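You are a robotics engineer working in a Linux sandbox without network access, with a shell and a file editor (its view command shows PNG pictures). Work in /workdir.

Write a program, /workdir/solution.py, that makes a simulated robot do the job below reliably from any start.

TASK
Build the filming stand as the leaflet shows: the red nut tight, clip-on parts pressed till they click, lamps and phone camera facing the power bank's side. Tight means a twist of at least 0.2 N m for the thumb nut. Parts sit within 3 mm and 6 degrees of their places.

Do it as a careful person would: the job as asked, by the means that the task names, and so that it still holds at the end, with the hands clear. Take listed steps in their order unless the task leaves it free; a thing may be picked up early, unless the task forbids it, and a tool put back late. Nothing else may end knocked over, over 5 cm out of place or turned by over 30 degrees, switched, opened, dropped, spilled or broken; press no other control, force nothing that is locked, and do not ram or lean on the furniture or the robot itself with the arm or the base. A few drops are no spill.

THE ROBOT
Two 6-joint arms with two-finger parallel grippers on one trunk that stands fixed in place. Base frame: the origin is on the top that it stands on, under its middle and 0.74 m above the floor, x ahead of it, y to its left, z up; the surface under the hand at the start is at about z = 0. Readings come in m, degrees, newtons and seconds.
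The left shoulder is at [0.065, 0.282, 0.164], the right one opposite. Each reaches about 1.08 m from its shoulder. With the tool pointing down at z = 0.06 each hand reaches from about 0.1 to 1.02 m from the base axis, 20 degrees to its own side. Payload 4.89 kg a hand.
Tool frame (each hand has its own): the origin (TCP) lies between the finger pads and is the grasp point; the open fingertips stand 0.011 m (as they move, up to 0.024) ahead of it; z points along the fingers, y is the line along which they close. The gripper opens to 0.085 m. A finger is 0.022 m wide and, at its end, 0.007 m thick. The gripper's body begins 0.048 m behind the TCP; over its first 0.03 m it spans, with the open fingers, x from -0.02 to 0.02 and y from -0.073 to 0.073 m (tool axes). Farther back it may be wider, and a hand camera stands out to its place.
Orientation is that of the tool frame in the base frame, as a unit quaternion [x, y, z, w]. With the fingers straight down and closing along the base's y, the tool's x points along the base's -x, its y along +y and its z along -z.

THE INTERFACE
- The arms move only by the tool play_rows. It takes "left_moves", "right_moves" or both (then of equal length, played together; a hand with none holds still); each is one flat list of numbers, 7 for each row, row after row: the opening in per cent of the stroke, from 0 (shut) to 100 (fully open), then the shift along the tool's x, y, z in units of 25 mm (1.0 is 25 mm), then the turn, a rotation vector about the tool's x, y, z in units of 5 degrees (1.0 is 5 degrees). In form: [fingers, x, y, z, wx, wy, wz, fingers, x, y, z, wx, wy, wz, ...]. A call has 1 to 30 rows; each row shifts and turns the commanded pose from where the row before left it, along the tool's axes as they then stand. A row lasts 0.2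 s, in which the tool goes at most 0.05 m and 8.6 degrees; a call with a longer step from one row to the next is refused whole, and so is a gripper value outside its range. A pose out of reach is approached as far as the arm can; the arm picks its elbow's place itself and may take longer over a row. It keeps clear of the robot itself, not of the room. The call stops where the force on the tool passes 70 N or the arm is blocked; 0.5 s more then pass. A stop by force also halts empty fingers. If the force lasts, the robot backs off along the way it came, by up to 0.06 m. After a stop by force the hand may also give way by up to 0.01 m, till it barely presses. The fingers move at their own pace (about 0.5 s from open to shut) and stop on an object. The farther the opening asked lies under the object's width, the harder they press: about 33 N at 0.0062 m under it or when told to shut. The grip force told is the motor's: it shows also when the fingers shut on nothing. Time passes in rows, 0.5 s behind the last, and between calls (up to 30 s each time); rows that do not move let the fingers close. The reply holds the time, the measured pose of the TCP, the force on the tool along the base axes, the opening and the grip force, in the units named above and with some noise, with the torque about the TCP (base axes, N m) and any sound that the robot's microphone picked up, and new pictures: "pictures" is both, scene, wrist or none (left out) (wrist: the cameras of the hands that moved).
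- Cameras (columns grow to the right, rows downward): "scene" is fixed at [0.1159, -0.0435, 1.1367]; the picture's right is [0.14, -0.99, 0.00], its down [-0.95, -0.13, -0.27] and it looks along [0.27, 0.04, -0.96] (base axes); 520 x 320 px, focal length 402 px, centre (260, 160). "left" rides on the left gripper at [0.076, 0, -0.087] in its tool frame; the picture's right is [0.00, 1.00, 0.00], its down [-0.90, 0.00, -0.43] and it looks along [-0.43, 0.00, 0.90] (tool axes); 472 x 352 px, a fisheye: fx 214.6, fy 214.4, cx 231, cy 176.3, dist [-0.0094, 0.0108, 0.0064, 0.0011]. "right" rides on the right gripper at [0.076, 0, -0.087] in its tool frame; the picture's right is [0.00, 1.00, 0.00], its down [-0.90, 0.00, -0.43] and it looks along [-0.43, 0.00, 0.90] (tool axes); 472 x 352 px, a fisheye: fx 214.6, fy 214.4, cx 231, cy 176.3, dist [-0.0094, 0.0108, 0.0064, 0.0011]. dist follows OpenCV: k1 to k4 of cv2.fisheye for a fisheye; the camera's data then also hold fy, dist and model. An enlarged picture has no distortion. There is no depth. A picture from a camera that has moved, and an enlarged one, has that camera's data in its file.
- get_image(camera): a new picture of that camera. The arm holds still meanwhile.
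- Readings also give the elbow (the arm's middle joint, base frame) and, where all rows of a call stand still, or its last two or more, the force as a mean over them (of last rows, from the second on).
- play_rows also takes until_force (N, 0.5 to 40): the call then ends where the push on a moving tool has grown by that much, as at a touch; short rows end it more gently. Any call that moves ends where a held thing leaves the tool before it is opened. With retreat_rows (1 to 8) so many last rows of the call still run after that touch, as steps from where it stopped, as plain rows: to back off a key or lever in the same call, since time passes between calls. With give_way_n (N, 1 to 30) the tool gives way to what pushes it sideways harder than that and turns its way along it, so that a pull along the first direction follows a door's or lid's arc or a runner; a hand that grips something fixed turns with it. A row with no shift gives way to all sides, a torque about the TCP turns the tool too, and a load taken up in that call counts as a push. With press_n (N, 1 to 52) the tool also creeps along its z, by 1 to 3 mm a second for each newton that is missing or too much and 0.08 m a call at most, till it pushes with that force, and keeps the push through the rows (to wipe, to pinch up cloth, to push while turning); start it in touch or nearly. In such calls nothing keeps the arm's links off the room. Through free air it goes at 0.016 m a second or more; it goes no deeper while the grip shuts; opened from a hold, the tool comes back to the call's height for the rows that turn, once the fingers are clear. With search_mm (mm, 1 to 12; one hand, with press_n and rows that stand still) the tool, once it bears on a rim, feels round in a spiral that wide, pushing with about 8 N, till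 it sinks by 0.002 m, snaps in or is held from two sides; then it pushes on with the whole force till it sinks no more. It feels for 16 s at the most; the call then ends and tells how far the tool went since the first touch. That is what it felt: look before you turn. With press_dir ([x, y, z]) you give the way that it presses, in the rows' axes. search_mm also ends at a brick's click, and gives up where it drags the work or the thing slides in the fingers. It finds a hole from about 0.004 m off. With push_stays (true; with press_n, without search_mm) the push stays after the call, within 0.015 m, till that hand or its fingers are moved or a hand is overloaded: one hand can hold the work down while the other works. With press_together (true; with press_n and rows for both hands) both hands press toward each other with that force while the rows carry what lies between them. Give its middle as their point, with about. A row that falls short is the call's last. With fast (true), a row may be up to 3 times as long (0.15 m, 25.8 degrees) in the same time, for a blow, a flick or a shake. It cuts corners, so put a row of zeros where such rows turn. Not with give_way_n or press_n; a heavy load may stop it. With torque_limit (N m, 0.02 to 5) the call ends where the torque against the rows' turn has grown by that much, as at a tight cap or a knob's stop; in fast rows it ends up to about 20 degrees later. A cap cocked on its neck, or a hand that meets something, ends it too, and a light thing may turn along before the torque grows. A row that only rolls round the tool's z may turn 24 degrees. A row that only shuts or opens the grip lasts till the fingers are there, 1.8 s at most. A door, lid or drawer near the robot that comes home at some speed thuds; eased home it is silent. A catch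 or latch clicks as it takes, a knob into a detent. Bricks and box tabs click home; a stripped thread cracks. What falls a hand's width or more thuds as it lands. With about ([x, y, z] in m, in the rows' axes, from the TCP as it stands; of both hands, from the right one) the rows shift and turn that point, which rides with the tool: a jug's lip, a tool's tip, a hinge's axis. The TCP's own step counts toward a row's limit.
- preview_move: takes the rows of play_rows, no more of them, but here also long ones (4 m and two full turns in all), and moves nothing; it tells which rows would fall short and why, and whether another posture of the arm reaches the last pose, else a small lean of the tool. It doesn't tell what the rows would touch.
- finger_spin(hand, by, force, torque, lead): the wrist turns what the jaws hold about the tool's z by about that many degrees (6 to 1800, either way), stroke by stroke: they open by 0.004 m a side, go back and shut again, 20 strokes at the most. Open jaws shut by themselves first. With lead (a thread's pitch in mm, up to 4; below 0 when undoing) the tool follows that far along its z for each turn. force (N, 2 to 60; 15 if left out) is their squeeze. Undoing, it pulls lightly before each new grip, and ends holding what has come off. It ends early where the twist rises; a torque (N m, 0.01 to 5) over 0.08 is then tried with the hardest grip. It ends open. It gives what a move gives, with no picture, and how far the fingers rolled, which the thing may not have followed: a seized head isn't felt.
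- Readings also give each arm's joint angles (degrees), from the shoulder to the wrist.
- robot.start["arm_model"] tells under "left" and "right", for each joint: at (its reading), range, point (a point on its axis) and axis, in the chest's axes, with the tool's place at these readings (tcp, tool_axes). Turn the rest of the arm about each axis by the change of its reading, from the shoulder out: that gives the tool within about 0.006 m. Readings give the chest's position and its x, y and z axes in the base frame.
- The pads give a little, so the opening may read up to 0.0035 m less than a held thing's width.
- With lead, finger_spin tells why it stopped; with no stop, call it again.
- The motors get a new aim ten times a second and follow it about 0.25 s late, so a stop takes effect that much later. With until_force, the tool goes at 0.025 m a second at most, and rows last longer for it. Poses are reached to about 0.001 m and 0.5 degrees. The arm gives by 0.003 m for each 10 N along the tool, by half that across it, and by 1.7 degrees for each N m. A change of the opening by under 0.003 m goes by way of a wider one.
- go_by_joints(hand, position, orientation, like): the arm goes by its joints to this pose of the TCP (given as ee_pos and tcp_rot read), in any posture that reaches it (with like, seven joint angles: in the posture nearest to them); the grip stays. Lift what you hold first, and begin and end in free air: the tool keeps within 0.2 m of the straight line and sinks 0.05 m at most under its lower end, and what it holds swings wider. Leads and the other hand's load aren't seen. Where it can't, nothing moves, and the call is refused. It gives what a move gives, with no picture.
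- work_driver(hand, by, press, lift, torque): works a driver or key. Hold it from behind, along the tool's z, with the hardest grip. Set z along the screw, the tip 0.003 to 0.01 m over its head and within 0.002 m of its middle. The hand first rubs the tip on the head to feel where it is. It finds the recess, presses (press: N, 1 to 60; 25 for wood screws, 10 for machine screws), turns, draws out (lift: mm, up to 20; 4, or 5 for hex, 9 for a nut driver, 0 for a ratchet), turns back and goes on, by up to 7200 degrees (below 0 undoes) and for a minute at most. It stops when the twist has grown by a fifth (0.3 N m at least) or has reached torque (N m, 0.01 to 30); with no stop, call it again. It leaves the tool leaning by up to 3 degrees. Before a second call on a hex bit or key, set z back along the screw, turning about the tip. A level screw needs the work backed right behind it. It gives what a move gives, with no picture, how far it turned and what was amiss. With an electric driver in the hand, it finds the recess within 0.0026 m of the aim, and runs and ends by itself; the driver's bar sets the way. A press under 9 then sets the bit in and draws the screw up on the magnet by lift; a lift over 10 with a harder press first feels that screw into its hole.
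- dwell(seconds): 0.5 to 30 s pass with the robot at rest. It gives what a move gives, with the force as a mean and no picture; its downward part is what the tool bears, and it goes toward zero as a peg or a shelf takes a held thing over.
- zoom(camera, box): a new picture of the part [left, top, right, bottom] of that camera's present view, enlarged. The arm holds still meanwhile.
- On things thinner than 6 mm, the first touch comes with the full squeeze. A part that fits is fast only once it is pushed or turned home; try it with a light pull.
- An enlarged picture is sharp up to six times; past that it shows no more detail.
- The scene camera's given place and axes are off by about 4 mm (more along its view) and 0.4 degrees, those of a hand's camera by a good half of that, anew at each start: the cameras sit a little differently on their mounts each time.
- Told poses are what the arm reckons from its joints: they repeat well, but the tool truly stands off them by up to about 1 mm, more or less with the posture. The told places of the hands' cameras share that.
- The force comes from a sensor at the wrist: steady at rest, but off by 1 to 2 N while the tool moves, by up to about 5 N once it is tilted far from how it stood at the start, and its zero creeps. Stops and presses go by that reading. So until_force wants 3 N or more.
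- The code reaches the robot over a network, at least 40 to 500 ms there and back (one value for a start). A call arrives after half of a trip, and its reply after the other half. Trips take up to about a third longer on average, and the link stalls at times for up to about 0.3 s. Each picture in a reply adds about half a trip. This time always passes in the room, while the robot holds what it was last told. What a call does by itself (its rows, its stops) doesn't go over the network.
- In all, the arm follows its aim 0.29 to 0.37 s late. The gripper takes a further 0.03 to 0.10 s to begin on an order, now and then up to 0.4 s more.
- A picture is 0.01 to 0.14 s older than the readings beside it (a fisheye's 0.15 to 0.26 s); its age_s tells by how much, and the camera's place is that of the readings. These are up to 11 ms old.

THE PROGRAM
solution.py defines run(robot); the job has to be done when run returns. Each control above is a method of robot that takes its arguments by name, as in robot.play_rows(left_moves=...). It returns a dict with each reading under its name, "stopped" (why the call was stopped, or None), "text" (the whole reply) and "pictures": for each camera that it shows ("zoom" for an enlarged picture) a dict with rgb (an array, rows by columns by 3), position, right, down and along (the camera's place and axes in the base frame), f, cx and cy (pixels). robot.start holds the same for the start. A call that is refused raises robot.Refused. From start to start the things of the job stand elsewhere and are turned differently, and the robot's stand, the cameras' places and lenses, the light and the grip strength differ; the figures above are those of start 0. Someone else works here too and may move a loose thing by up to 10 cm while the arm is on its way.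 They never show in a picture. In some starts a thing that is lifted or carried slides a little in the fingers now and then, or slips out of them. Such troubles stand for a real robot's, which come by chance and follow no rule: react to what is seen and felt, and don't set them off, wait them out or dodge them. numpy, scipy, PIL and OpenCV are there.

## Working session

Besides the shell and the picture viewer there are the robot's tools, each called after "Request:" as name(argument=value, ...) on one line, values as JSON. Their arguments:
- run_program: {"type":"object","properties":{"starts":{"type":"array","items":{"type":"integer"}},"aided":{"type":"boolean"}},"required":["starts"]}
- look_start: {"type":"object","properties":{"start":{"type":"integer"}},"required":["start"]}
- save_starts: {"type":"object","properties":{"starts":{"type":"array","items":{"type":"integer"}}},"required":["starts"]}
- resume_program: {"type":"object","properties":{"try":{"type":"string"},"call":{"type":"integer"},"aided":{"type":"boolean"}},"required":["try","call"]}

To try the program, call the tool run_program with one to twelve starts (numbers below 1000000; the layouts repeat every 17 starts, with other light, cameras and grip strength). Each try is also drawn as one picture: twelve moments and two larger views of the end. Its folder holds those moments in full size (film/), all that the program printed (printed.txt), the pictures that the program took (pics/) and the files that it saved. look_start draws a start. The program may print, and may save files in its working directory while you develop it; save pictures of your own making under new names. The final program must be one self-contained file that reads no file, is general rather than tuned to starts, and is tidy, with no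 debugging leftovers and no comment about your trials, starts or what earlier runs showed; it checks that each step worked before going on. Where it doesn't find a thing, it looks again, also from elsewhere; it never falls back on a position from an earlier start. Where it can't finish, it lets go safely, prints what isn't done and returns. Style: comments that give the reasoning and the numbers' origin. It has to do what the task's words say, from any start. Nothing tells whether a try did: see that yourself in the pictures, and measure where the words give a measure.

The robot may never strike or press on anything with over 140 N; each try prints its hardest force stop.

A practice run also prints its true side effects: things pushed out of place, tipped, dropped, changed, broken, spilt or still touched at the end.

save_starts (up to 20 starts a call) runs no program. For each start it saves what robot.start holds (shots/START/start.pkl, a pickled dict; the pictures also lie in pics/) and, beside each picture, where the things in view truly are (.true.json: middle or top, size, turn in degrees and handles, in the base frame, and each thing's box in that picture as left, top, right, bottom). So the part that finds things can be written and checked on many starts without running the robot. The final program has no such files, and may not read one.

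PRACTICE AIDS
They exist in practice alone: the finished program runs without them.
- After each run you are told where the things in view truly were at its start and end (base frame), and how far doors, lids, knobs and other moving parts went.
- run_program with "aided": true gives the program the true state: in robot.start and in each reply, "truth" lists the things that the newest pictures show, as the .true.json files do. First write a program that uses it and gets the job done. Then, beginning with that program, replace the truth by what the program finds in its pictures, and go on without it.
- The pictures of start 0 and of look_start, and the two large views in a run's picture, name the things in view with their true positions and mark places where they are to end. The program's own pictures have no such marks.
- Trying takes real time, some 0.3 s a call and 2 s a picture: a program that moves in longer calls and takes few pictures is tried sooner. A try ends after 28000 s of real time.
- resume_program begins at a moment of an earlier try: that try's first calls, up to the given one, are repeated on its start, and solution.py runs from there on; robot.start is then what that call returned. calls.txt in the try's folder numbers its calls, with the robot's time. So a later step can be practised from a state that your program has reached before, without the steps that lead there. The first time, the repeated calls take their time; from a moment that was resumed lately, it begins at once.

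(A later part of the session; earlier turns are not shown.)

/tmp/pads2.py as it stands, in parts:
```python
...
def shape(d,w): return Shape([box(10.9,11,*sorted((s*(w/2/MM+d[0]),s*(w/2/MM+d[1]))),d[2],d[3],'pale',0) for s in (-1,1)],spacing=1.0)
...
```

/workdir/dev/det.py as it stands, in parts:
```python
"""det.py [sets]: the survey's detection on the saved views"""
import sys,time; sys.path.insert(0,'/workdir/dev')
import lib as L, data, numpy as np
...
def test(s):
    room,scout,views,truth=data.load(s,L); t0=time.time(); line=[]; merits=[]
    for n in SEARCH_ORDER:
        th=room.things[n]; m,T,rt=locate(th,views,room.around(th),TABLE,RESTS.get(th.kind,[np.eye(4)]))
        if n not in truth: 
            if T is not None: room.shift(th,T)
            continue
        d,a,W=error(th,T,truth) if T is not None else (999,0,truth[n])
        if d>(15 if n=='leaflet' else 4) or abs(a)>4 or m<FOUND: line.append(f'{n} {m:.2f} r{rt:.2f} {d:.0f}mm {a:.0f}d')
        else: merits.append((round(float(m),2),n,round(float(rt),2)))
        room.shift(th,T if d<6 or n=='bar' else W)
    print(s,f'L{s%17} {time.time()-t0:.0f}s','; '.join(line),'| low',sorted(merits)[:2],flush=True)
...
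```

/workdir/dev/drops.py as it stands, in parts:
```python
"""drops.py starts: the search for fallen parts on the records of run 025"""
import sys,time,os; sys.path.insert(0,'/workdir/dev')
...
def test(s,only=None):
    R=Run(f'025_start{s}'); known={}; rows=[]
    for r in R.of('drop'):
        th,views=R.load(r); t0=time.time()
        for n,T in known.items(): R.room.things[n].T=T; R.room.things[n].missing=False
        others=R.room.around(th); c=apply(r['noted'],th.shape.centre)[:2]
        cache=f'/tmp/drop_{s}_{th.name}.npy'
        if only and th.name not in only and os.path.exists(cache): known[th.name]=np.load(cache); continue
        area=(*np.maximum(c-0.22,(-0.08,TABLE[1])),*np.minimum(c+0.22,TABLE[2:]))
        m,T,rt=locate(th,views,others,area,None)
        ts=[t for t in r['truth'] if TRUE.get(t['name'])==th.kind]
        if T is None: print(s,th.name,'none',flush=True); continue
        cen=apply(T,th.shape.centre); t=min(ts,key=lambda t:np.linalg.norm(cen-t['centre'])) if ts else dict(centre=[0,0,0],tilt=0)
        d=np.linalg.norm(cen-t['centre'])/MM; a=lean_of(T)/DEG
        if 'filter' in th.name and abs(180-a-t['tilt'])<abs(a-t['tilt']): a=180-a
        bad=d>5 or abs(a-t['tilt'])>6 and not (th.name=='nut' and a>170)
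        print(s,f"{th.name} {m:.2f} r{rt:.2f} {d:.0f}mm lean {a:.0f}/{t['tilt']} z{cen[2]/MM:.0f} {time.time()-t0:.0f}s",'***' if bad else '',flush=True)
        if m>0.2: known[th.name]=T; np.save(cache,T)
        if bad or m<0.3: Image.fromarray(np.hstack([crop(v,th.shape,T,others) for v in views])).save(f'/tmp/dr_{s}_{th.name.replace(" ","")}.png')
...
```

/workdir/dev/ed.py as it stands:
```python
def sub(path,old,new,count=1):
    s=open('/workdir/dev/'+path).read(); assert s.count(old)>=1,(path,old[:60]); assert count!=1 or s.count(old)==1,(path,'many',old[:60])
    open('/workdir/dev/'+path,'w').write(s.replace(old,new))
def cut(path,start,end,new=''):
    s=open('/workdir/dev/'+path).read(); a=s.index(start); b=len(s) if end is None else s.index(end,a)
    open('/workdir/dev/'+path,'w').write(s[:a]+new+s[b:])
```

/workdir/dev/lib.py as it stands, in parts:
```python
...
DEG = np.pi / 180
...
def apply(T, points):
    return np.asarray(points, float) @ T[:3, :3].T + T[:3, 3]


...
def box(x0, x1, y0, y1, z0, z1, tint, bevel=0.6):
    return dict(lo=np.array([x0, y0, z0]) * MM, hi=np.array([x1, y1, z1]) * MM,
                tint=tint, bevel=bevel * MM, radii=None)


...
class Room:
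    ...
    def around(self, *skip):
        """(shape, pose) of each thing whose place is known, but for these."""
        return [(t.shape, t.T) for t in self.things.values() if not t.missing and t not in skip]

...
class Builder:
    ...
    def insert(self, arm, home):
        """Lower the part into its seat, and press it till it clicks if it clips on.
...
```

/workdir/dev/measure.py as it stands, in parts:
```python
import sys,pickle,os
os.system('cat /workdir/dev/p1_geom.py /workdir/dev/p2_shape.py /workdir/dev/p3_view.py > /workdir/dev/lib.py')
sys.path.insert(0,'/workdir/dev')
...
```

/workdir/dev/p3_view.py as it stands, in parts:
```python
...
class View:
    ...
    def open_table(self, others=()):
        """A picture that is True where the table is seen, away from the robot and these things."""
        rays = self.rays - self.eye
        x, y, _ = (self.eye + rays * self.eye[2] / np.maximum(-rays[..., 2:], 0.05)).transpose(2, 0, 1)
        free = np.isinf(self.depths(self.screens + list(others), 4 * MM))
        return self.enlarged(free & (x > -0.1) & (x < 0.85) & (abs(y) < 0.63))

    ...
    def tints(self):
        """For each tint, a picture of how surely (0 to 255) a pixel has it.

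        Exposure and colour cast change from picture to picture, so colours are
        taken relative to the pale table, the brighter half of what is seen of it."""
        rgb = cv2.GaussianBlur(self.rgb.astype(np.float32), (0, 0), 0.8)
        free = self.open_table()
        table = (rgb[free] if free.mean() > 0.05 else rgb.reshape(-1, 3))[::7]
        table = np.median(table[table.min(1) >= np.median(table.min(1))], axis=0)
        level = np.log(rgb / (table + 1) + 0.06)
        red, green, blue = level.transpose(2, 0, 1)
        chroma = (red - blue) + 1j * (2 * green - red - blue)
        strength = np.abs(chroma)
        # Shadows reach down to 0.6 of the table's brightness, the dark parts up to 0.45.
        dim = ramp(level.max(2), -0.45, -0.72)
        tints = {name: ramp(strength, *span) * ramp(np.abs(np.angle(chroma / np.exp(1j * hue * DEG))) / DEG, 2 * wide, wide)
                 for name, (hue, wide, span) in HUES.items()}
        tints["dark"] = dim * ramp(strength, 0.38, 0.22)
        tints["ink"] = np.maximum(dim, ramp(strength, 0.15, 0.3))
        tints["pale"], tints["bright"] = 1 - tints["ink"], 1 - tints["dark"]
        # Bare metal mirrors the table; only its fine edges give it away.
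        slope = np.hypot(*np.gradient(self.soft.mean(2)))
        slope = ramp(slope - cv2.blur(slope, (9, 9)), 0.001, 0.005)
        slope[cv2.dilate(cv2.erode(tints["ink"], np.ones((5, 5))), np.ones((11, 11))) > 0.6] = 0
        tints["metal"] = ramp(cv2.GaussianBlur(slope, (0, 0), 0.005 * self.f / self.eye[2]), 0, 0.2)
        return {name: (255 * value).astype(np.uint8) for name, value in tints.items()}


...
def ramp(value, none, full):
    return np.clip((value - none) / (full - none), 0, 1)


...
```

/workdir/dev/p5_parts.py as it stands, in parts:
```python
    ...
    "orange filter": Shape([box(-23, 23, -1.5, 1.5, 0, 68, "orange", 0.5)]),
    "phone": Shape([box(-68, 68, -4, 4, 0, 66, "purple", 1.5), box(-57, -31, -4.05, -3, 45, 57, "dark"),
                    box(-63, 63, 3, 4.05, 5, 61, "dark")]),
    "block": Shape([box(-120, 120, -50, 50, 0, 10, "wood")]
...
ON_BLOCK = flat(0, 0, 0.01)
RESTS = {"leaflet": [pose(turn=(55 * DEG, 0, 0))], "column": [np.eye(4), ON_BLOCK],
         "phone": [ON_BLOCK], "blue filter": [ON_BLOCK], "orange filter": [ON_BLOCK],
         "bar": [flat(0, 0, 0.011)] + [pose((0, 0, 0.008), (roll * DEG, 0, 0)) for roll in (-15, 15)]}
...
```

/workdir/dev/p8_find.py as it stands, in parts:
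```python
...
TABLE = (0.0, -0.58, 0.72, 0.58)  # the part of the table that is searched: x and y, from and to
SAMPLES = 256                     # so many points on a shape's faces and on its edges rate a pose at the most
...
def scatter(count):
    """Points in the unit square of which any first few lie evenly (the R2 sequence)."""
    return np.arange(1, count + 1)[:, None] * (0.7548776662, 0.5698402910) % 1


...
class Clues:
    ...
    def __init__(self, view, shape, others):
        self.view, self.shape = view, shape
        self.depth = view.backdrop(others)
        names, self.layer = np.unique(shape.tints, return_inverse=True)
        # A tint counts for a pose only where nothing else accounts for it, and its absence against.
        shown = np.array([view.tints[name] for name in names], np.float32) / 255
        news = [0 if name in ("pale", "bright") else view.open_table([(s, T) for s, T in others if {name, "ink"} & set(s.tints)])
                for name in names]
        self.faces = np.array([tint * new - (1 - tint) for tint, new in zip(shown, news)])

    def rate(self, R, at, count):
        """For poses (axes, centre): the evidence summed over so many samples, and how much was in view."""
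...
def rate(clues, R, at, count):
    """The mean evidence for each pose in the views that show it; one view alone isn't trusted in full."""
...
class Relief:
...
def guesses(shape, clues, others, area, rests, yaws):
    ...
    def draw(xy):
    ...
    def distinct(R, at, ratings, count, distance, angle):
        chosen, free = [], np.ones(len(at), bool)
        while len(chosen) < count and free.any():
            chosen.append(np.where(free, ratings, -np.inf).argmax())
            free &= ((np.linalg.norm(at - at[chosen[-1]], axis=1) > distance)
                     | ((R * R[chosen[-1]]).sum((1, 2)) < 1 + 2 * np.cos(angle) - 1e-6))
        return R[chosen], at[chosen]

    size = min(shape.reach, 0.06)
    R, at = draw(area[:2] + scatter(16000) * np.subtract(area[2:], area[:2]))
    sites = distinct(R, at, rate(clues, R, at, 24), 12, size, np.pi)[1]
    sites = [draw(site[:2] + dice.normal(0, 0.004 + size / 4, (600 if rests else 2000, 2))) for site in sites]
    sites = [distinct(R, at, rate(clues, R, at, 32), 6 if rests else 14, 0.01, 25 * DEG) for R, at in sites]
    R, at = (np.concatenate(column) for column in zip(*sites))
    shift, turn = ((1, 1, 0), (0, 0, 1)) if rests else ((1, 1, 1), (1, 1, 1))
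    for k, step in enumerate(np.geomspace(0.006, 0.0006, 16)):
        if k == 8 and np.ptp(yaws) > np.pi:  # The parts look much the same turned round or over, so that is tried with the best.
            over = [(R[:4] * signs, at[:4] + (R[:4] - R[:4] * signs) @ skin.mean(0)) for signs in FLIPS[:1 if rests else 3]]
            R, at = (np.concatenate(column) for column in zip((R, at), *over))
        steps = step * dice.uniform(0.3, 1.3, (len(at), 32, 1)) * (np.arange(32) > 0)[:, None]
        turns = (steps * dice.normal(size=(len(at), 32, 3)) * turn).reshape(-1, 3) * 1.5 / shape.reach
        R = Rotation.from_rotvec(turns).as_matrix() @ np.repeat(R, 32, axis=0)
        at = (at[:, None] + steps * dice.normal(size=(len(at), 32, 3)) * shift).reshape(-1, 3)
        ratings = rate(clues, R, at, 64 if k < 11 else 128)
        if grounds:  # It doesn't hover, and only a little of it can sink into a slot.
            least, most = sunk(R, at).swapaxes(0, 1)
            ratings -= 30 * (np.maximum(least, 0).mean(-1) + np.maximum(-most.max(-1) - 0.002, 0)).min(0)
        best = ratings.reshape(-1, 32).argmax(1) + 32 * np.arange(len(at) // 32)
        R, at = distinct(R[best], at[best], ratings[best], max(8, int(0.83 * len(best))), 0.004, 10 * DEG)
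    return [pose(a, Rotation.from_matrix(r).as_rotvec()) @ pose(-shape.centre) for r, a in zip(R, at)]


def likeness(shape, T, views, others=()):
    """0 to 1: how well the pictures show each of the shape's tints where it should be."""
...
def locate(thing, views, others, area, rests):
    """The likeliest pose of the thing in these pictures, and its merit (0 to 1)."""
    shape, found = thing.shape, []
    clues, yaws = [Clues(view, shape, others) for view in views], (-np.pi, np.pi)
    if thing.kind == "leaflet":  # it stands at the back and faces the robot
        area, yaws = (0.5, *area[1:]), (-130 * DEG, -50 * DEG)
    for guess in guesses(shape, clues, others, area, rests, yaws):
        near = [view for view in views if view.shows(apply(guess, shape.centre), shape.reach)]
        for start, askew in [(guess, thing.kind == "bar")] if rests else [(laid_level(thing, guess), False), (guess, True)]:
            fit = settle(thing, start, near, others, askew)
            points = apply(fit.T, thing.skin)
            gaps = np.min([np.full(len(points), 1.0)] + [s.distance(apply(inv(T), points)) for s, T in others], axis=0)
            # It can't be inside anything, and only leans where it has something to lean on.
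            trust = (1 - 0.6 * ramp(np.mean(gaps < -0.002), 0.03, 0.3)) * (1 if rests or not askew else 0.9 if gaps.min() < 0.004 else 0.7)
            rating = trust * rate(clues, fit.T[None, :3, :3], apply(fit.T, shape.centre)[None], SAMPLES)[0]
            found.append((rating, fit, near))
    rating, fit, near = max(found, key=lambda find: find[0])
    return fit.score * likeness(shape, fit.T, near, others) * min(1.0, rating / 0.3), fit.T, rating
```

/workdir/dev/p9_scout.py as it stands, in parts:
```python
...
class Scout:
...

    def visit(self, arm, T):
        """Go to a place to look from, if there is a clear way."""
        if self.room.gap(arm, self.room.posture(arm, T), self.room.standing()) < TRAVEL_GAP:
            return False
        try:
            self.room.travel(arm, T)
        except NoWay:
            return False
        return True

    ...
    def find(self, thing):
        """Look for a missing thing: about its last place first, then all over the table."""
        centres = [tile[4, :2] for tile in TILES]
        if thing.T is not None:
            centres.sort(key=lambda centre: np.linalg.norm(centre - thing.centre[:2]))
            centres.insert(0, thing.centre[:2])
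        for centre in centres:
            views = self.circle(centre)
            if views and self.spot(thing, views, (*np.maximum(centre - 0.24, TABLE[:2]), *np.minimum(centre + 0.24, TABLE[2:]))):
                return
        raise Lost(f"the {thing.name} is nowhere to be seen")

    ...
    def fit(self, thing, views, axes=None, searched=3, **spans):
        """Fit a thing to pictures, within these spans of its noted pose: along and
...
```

View /tmp/g.png

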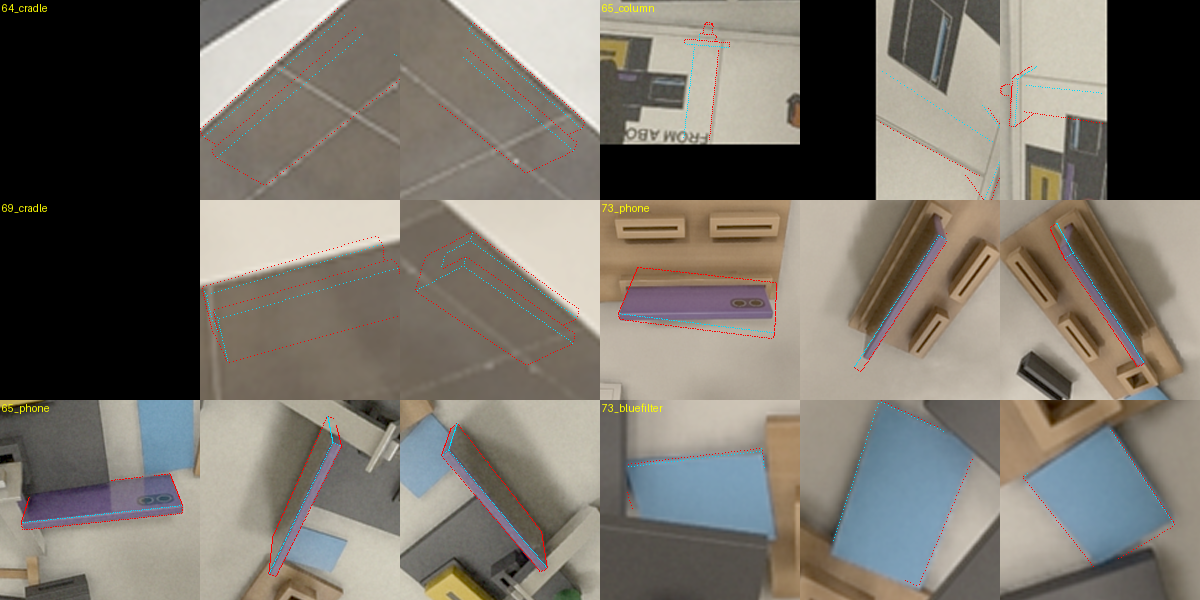

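```bash
cd /workdir; pkill -f dev/det.py; cat > /tmp/e.py <<'E'
import sys; sys.path.insert(0,'/workdir/dev')
from ed import sub,cut
f='p8_find.py'
sub('p3_view.py','(x > -0.1)','(x > -0.02)')
sub('p3_view.py','''        tints["pale"], tints["bright"] = 1 - tints["ink"], 1 - tints["dark"]
''','''        tints.update(pale=1 - tints["ink"], bright=1 - tints["dark"], glass=1 - tints["purple"])
''')
sub(f,'if name in ("pale", "bright") else','if name in ("pale", "bright", "glass") else')
sub('p5_parts.py','''box(-57, -31, -4.05, -3, 45, 57, "dark"),
                    box(-63, 63, 3, 4.05, 5, 61, "dark")]),''','''box(-63, 63, 3, 4.05, 5, 61, "glass"),
                    box(-55, -46, -4.05, -3, 46.5, 55.5, "glass"), box(-42, -33, -4.05, -3, 46.5, 55.5, "glass")]),''')
sub('p5_parts.py',''' "column": [np.eye(4), ON_BLOCK],
         "phone"''',''' "phone"''')
sub(f,'''    R, at = draw(area[:2] + scatter(16000) * np.subtract(area[2:], area[:2]))
    sites = distinct(R, at, rate(clues, R, at, 24), 12, size, np.pi)[1]
    sites = [draw(site[:2] + dice.normal(0, 0.004 + size / 4, (600 if rests else 2000, 2))) for site in sites]
    sites = [distinct(R, at, rate(clues, R, at, 32), 6 if rests else 14, 0.01, 25 * DEG) for R, at in sites]
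''','''    effort = 1 if rests else 3
    R, at = draw(area[:2] + scatter(12000 * effort) * np.subtract(area[2:], area[:2]))
    sites = distinct(R, at, rate(clues, R, at, 24), 12 * effort, 0.7 * size, np.pi)[1]
    sites = [draw(site[:2] + dice.normal(0, 0.004 + size / 4, (700 * effort, 2))) for site in sites]
    sites = [distinct(R, at, rate(clues, R, at, 32), 4 + 2 * effort, 0.01, 25 * DEG) for R, at in sites]
''')
sub(f,'int(0.83 * len(best))','int(0.78 * len(best))')
cut(f,'''            # It can't be inside anything''',None,'''            # It can't be inside anything, and only leans where it has something to lean on.
            trust = 1 - 0.6 * ramp(np.mean(gaps < -0.002), 0.03, 0.3)
            trust *= 1 if rests or not askew else 0.95 if gaps.min() < 0.004 else 0.7
            rating = trust * rate(clues, fit.T[None, :3, :3], apply(fit.T, shape.centre)[None], SAMPLES)[0]
            merit = fit.score * likeness(shape, fit.T, near, others)
            # Where nothing tells top from bottom, it is taken to be upright.
            found.append((rating * np.sqrt(merit) * (1 + 0.03 * fit.T[2, 2]), merit * min(1.0, rating / 0.3), fit.T))
    return max(found, key=lambda find: find[0])


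''')
sub('det.py','m,T,rt=locate(th,views,room.around(th),TABLE,RESTS.get(th.kind,[np.eye(4)]))','rt,m,T=locate(th,views,room.around(th),scout.whereabouts(th),RESTS.get(th.kind,[np.eye(4)]))')
sub('drops.py',"m,T,rt=locate(th,views,others,area,None)","rt,m,T=max([locate(th,views,others,area,rests) for rests in (RESTS.get(th.kind,[np.eye(4)]),None)],key=lambda f:f[0])")
sub('drops.py',"(-0.08,TABLE[1])","TABLE[:2]")
sub('p9_scout.py','''    def visit(self''','''    def whereabouts(self, thing):
        """The area in which a thing is looked for first: the flat parts stand in the block, the bar by its rest."""
        beside, margin = ("bar", 0.15) if thing.kind == "bar rest" else ("block", 0.0)
        if self.room.things[beside].missing or beside == "block" and RESTS.get(thing.kind, [None])[0] is not ON_BLOCK:
            return TABLE
        points = self.room.things[beside].points[:, :2]
        return (*points.min(0) - margin, *points.max(0) + margin)

    def visit(self''')
E
python3 /tmp/e.py && dev/build.sh; rm -f /tmp/dr_*.png; export OMP_NUM_THREADS=1 OPENBLAS_NUM_THREADS=1; (timeout 3000 python3 dev/det.py > /tmp/det1.txt 2>&1 &) ; (timeout 2000 python3 dev/drops.py > /tmp/dr.txt 2>&1 &); sleep 120; head -c 1000 /tmp/dr.txt; head -c 1000 /tmp/det1.txt; cat dev/p4_kin.py | head -c 5000
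```

```text
64 cradle 0.30 r0.22 7mm lean 17/180 z39 11s ***
64 microphone 0.70 r1.06 1mm lean 94/95 z11 10s 
64 left lamp 0.66 r1.17 1mm lean 0/0 z33 11s 
64 right lamp 0.69 r0.78 1mm lean 0/0 z168 10s 
64 windshield 0.78 r1.60 1mm lean 90/90 z16 9s 
64 blue filter 0.80 r1.81 2mm lean 115/115 z27 8s 
64 orange filter 0.76 r1.16 1mm lean 90/90 z2 8s 
64 phone 0.70 r1.63 2mm lean 117/116 z31 10s 
65 column 0.56 r0.53 1mm lean 59/59 z41 9s 
65 bar 0.65 r1.74 1mm lean 0/0 z9 13s 
65 nut 0.83 r1.40 2mm lean 3/0 z12 7s 
65 cradle 0.78 r1.40 2mm lean 92/92 z16 10s 
2 L2 70s  | low [(0.45, 'blue filter', 0.37), (0.48, 'leaflet', 0.31)]
4 L4 48s  | low [(0.37, 'phone', 0.43), (0.4, 'power bank', 1.27)]
# ----------------------------------------------------------------------------
# The arm's kinematics and its outline
# ----------------------------------------------------------------------------

class Linkage:
    """Closed-form kinematics of one arm, elbow up, with the lengths that the
    robot's arm model gives. The left arm is the right one's mirror image."""

    def __init__(self, start, hand):
        model = start["arm_model"][hand]
        point = np.array(model["point"])
        across = np.array(model["axis"][1])
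        self.mirror = np.array([1.0, -1.0 if hand == "left" else 1.0, 1.0])
        self.base = point[0] + start["chest position"]

        def in_plane(v):
            return np.linalg.norm(v - (v @ across) * across)

        self.upper = in_plane(point[3] - point[1])
        self.fore = in_plane(point[4] - point[3])
        self.offset = abs((point[5] - point[0]) @ across)
        self.wrist = abs((point[6] - point[5]) @ model["axis"][5])
        self.tool = abs((np.array(model["tcp"]) - point[5]) @ model["axis"][6])
        self.limits = np.delete(np.array(model["range"]), 2, axis=0) * DEG

    def joints(self, T):
        """The six joint angles for a tool pose, or None where it is out of reach."""
        x, z = T[:3, 0] * self.mirror, T[:3, 2] * self.mirror
        w = (T[:3, 3] - self.base) * self.mirror - self.tool * z
        radius = np.hypot(w[0], w[1])
        # Within 2 cm of the dead cylinder round the base the first joint races.
        if radius < self.offset + 0.02:
            return None
        swing = np.arctan2(w[1], w[0]) - np.arcsin(self.offset / radius)
        out = np.array([np.cos(swing), np.sin(swing), 0])
        side = np.array([-out[1], out[0], 0])
        z_out, z_side = z @ out, z @ side
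        pitch = np.arctan2(-z_out, -z[2])
        link = np.cos(pitch) * out - np.array([0, 0, np.sin(pitch)])
        r, h = w @ out - self.wrist * np.cos(pitch), w[2] + self.wrist * np.sin(pitch)
        bend = (r * r + h * h - self.upper ** 2 - self.fore ** 2) / (2 * self.upper * self.fore)
        if abs(bend) > 0.98 or abs(z_side) > 0.95:
            return None
        elbow = np.arccos(bend)
        lift = np.arctan2(r, h) - np.arctan2(self.fore * np.sin(elbow), self.upper + self.fore * bend)
        roll = np.arctan2(-np.cross(link, x) @ z, -link @ x)
        q = np.array([swing, lift, elbow, lift + elbow - pitch, np.arccos(z_side), roll])
        inside = (q > self.limits[:, 0] + 3 * DEG) & (q < self.limits[:, 1] - 3 * DEG)
        return q if inside.all() else None

    def forward(self, q):
        """The tool pose and the links as capsules (end, end, radius). The radii
        are those of the arm's housings as the scene camera shows them."""
        up = np.array([0, 0, 1.0])
        out = np.array([np.cos(q[0]), np.sin(q[0]), 0])
        side = np.array([-out[1], out[0], 0])
        elbow = self.upper * (np.sin(q[1]) * out + np.cos(q[1]) * up)
        wrist = elbow + self.fore * (np.sin(q[1] + q[2]) * out + np.cos(q[1] + q[2]) * up)
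        pitch = q[1] + q[2] - q[3]
        link = np.cos(pitch) * out - np.sin(pitch) * up
        z = np.cos(q[4]) * side - np.sin(q[4]) * (np.sin(pitch) * out + np.cos(pitch) * up)
        x = -np.cos(q[5]) * link - np.sin(q[5]) * np.cross(z, link)
        knuckle = wrist + self.offset * side
        centre = knuckle + self.wrist * link
        ends = np.array([
            (-0.15 * up, 0.02 * up), (0.04 * side, 0.158 * side),
            (0.138 * side, elbow + 0.138 * side), (elbow + 0.02 * side, elbow + 0.15 * side),
            (elbow + 0.007 * side, wrist + 0.007 * side), (wrist - 0.013 * side, knuckle),
            (knuckle - 0.015 * link, centre), (centre - 0.02 * z, centre + 0.1 * z)])
        radii = np.array([0.064, 0.062, 0.052, 0.06, 0.042, 0.043, 0.043, 0.043])
        T = np.eye(4)
        x, z = x * self.mirror, z * self.mirror
        T[:3, :3] = np.array([x, np.cross(z, x), z]).T
        T[:3, 3] = (centre + self.tool * z * self.mirror) * self.mirror + self.base
        return T, ends * self.mirror + self.base, radii
```

```bash
cd /workdir; ps aux | grep python | head -c 1500; echo; cat /tmp/det1.txt | head -c 5000; echo; cat /tmp/dr.txt | head -c 8000
```

```text
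agent     7599  0.0  0.0   7696  3240 ?        S    18:25   0:00 timeout 3000 python3 dev/det.py
agent     7601  0.0  0.0   7696  3252 ?        S    18:25   0:00 timeout 2000 python3 dev/drops.py
agent     7626  0.0  0.0   4320  2636 ?        S    18:28   0:00 grep python

2 L2 70s  | low [(0.45, 'blue filter', 0.37), (0.48, 'leaflet', 0.31)]
4 L4 48s  | low [(0.37, 'phone', 0.43), (0.4, 'power bank', 1.27)]

64 cradle 0.30 r0.22 7mm lean 17/180 z39 11s ***
64 microphone 0.70 r1.06 1mm lean 94/95 z11 10s 
64 left lamp 0.66 r1.17 1mm lean 0/0 z33 11s 
64 right lamp 0.69 r0.78 1mm lean 0/0 z168 10s 
64 windshield 0.78 r1.60 1mm lean 90/90 z16 9s 
64 blue filter 0.80 r1.81 2mm lean 115/115 z27 8s 
64 orange filter 0.76 r1.16 1mm lean 90/90 z2 8s 
64 phone 0.70 r1.63 2mm lean 117/116 z31 10s 
65 column 0.56 r0.53 1mm lean 59/59 z41 9s 
65 bar 0.65 r1.74 1mm lean 0/0 z9 13s 
65 nut 0.83 r1.40 2mm lean 3/0 z12 7s 
65 cradle 0.78 r1.40 2mm lean 92/92 z16 10s 
65 microphone 0.64 r1.07 2mm lean 95/95 z11 8s 
65 left lamp 0.74 r1.23 1mm lean 0/0 z33 9s 
65 right lamp 0.72 r1.21 1mm lean 90/90 z27 9s 
65 windshield 0.62 r0.85 11mm lean 180/0 z25 8s ***
65 blue filter 0.75 r2.20 1mm lean 90/90 z1 8s 
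```

```bash
cd /workdir; wc dev/p[0-9]_*.py dev/q[0-9]_*.py
```

```text
   103    335   2397 dev/p1_geom.py
   174   1263   8939 dev/p2_shape.py
   308   2038  16216 dev/p3_view.py
    77    577   4094 dev/p4_kin.py
   141   1217   8165 dev/p5_parts.py
   401   2595  20607 dev/p6_arm.py
    75    529   4365 dev/p7_eyes.py
   233   1809  13564 dev/p8_find.py
   154   1012   8095 dev/p9_scout.py
   135   1047   6650 dev/q1_plan.py
   332   1977  16515 dev/q2_build.py
  2133  14399 109607 total
```

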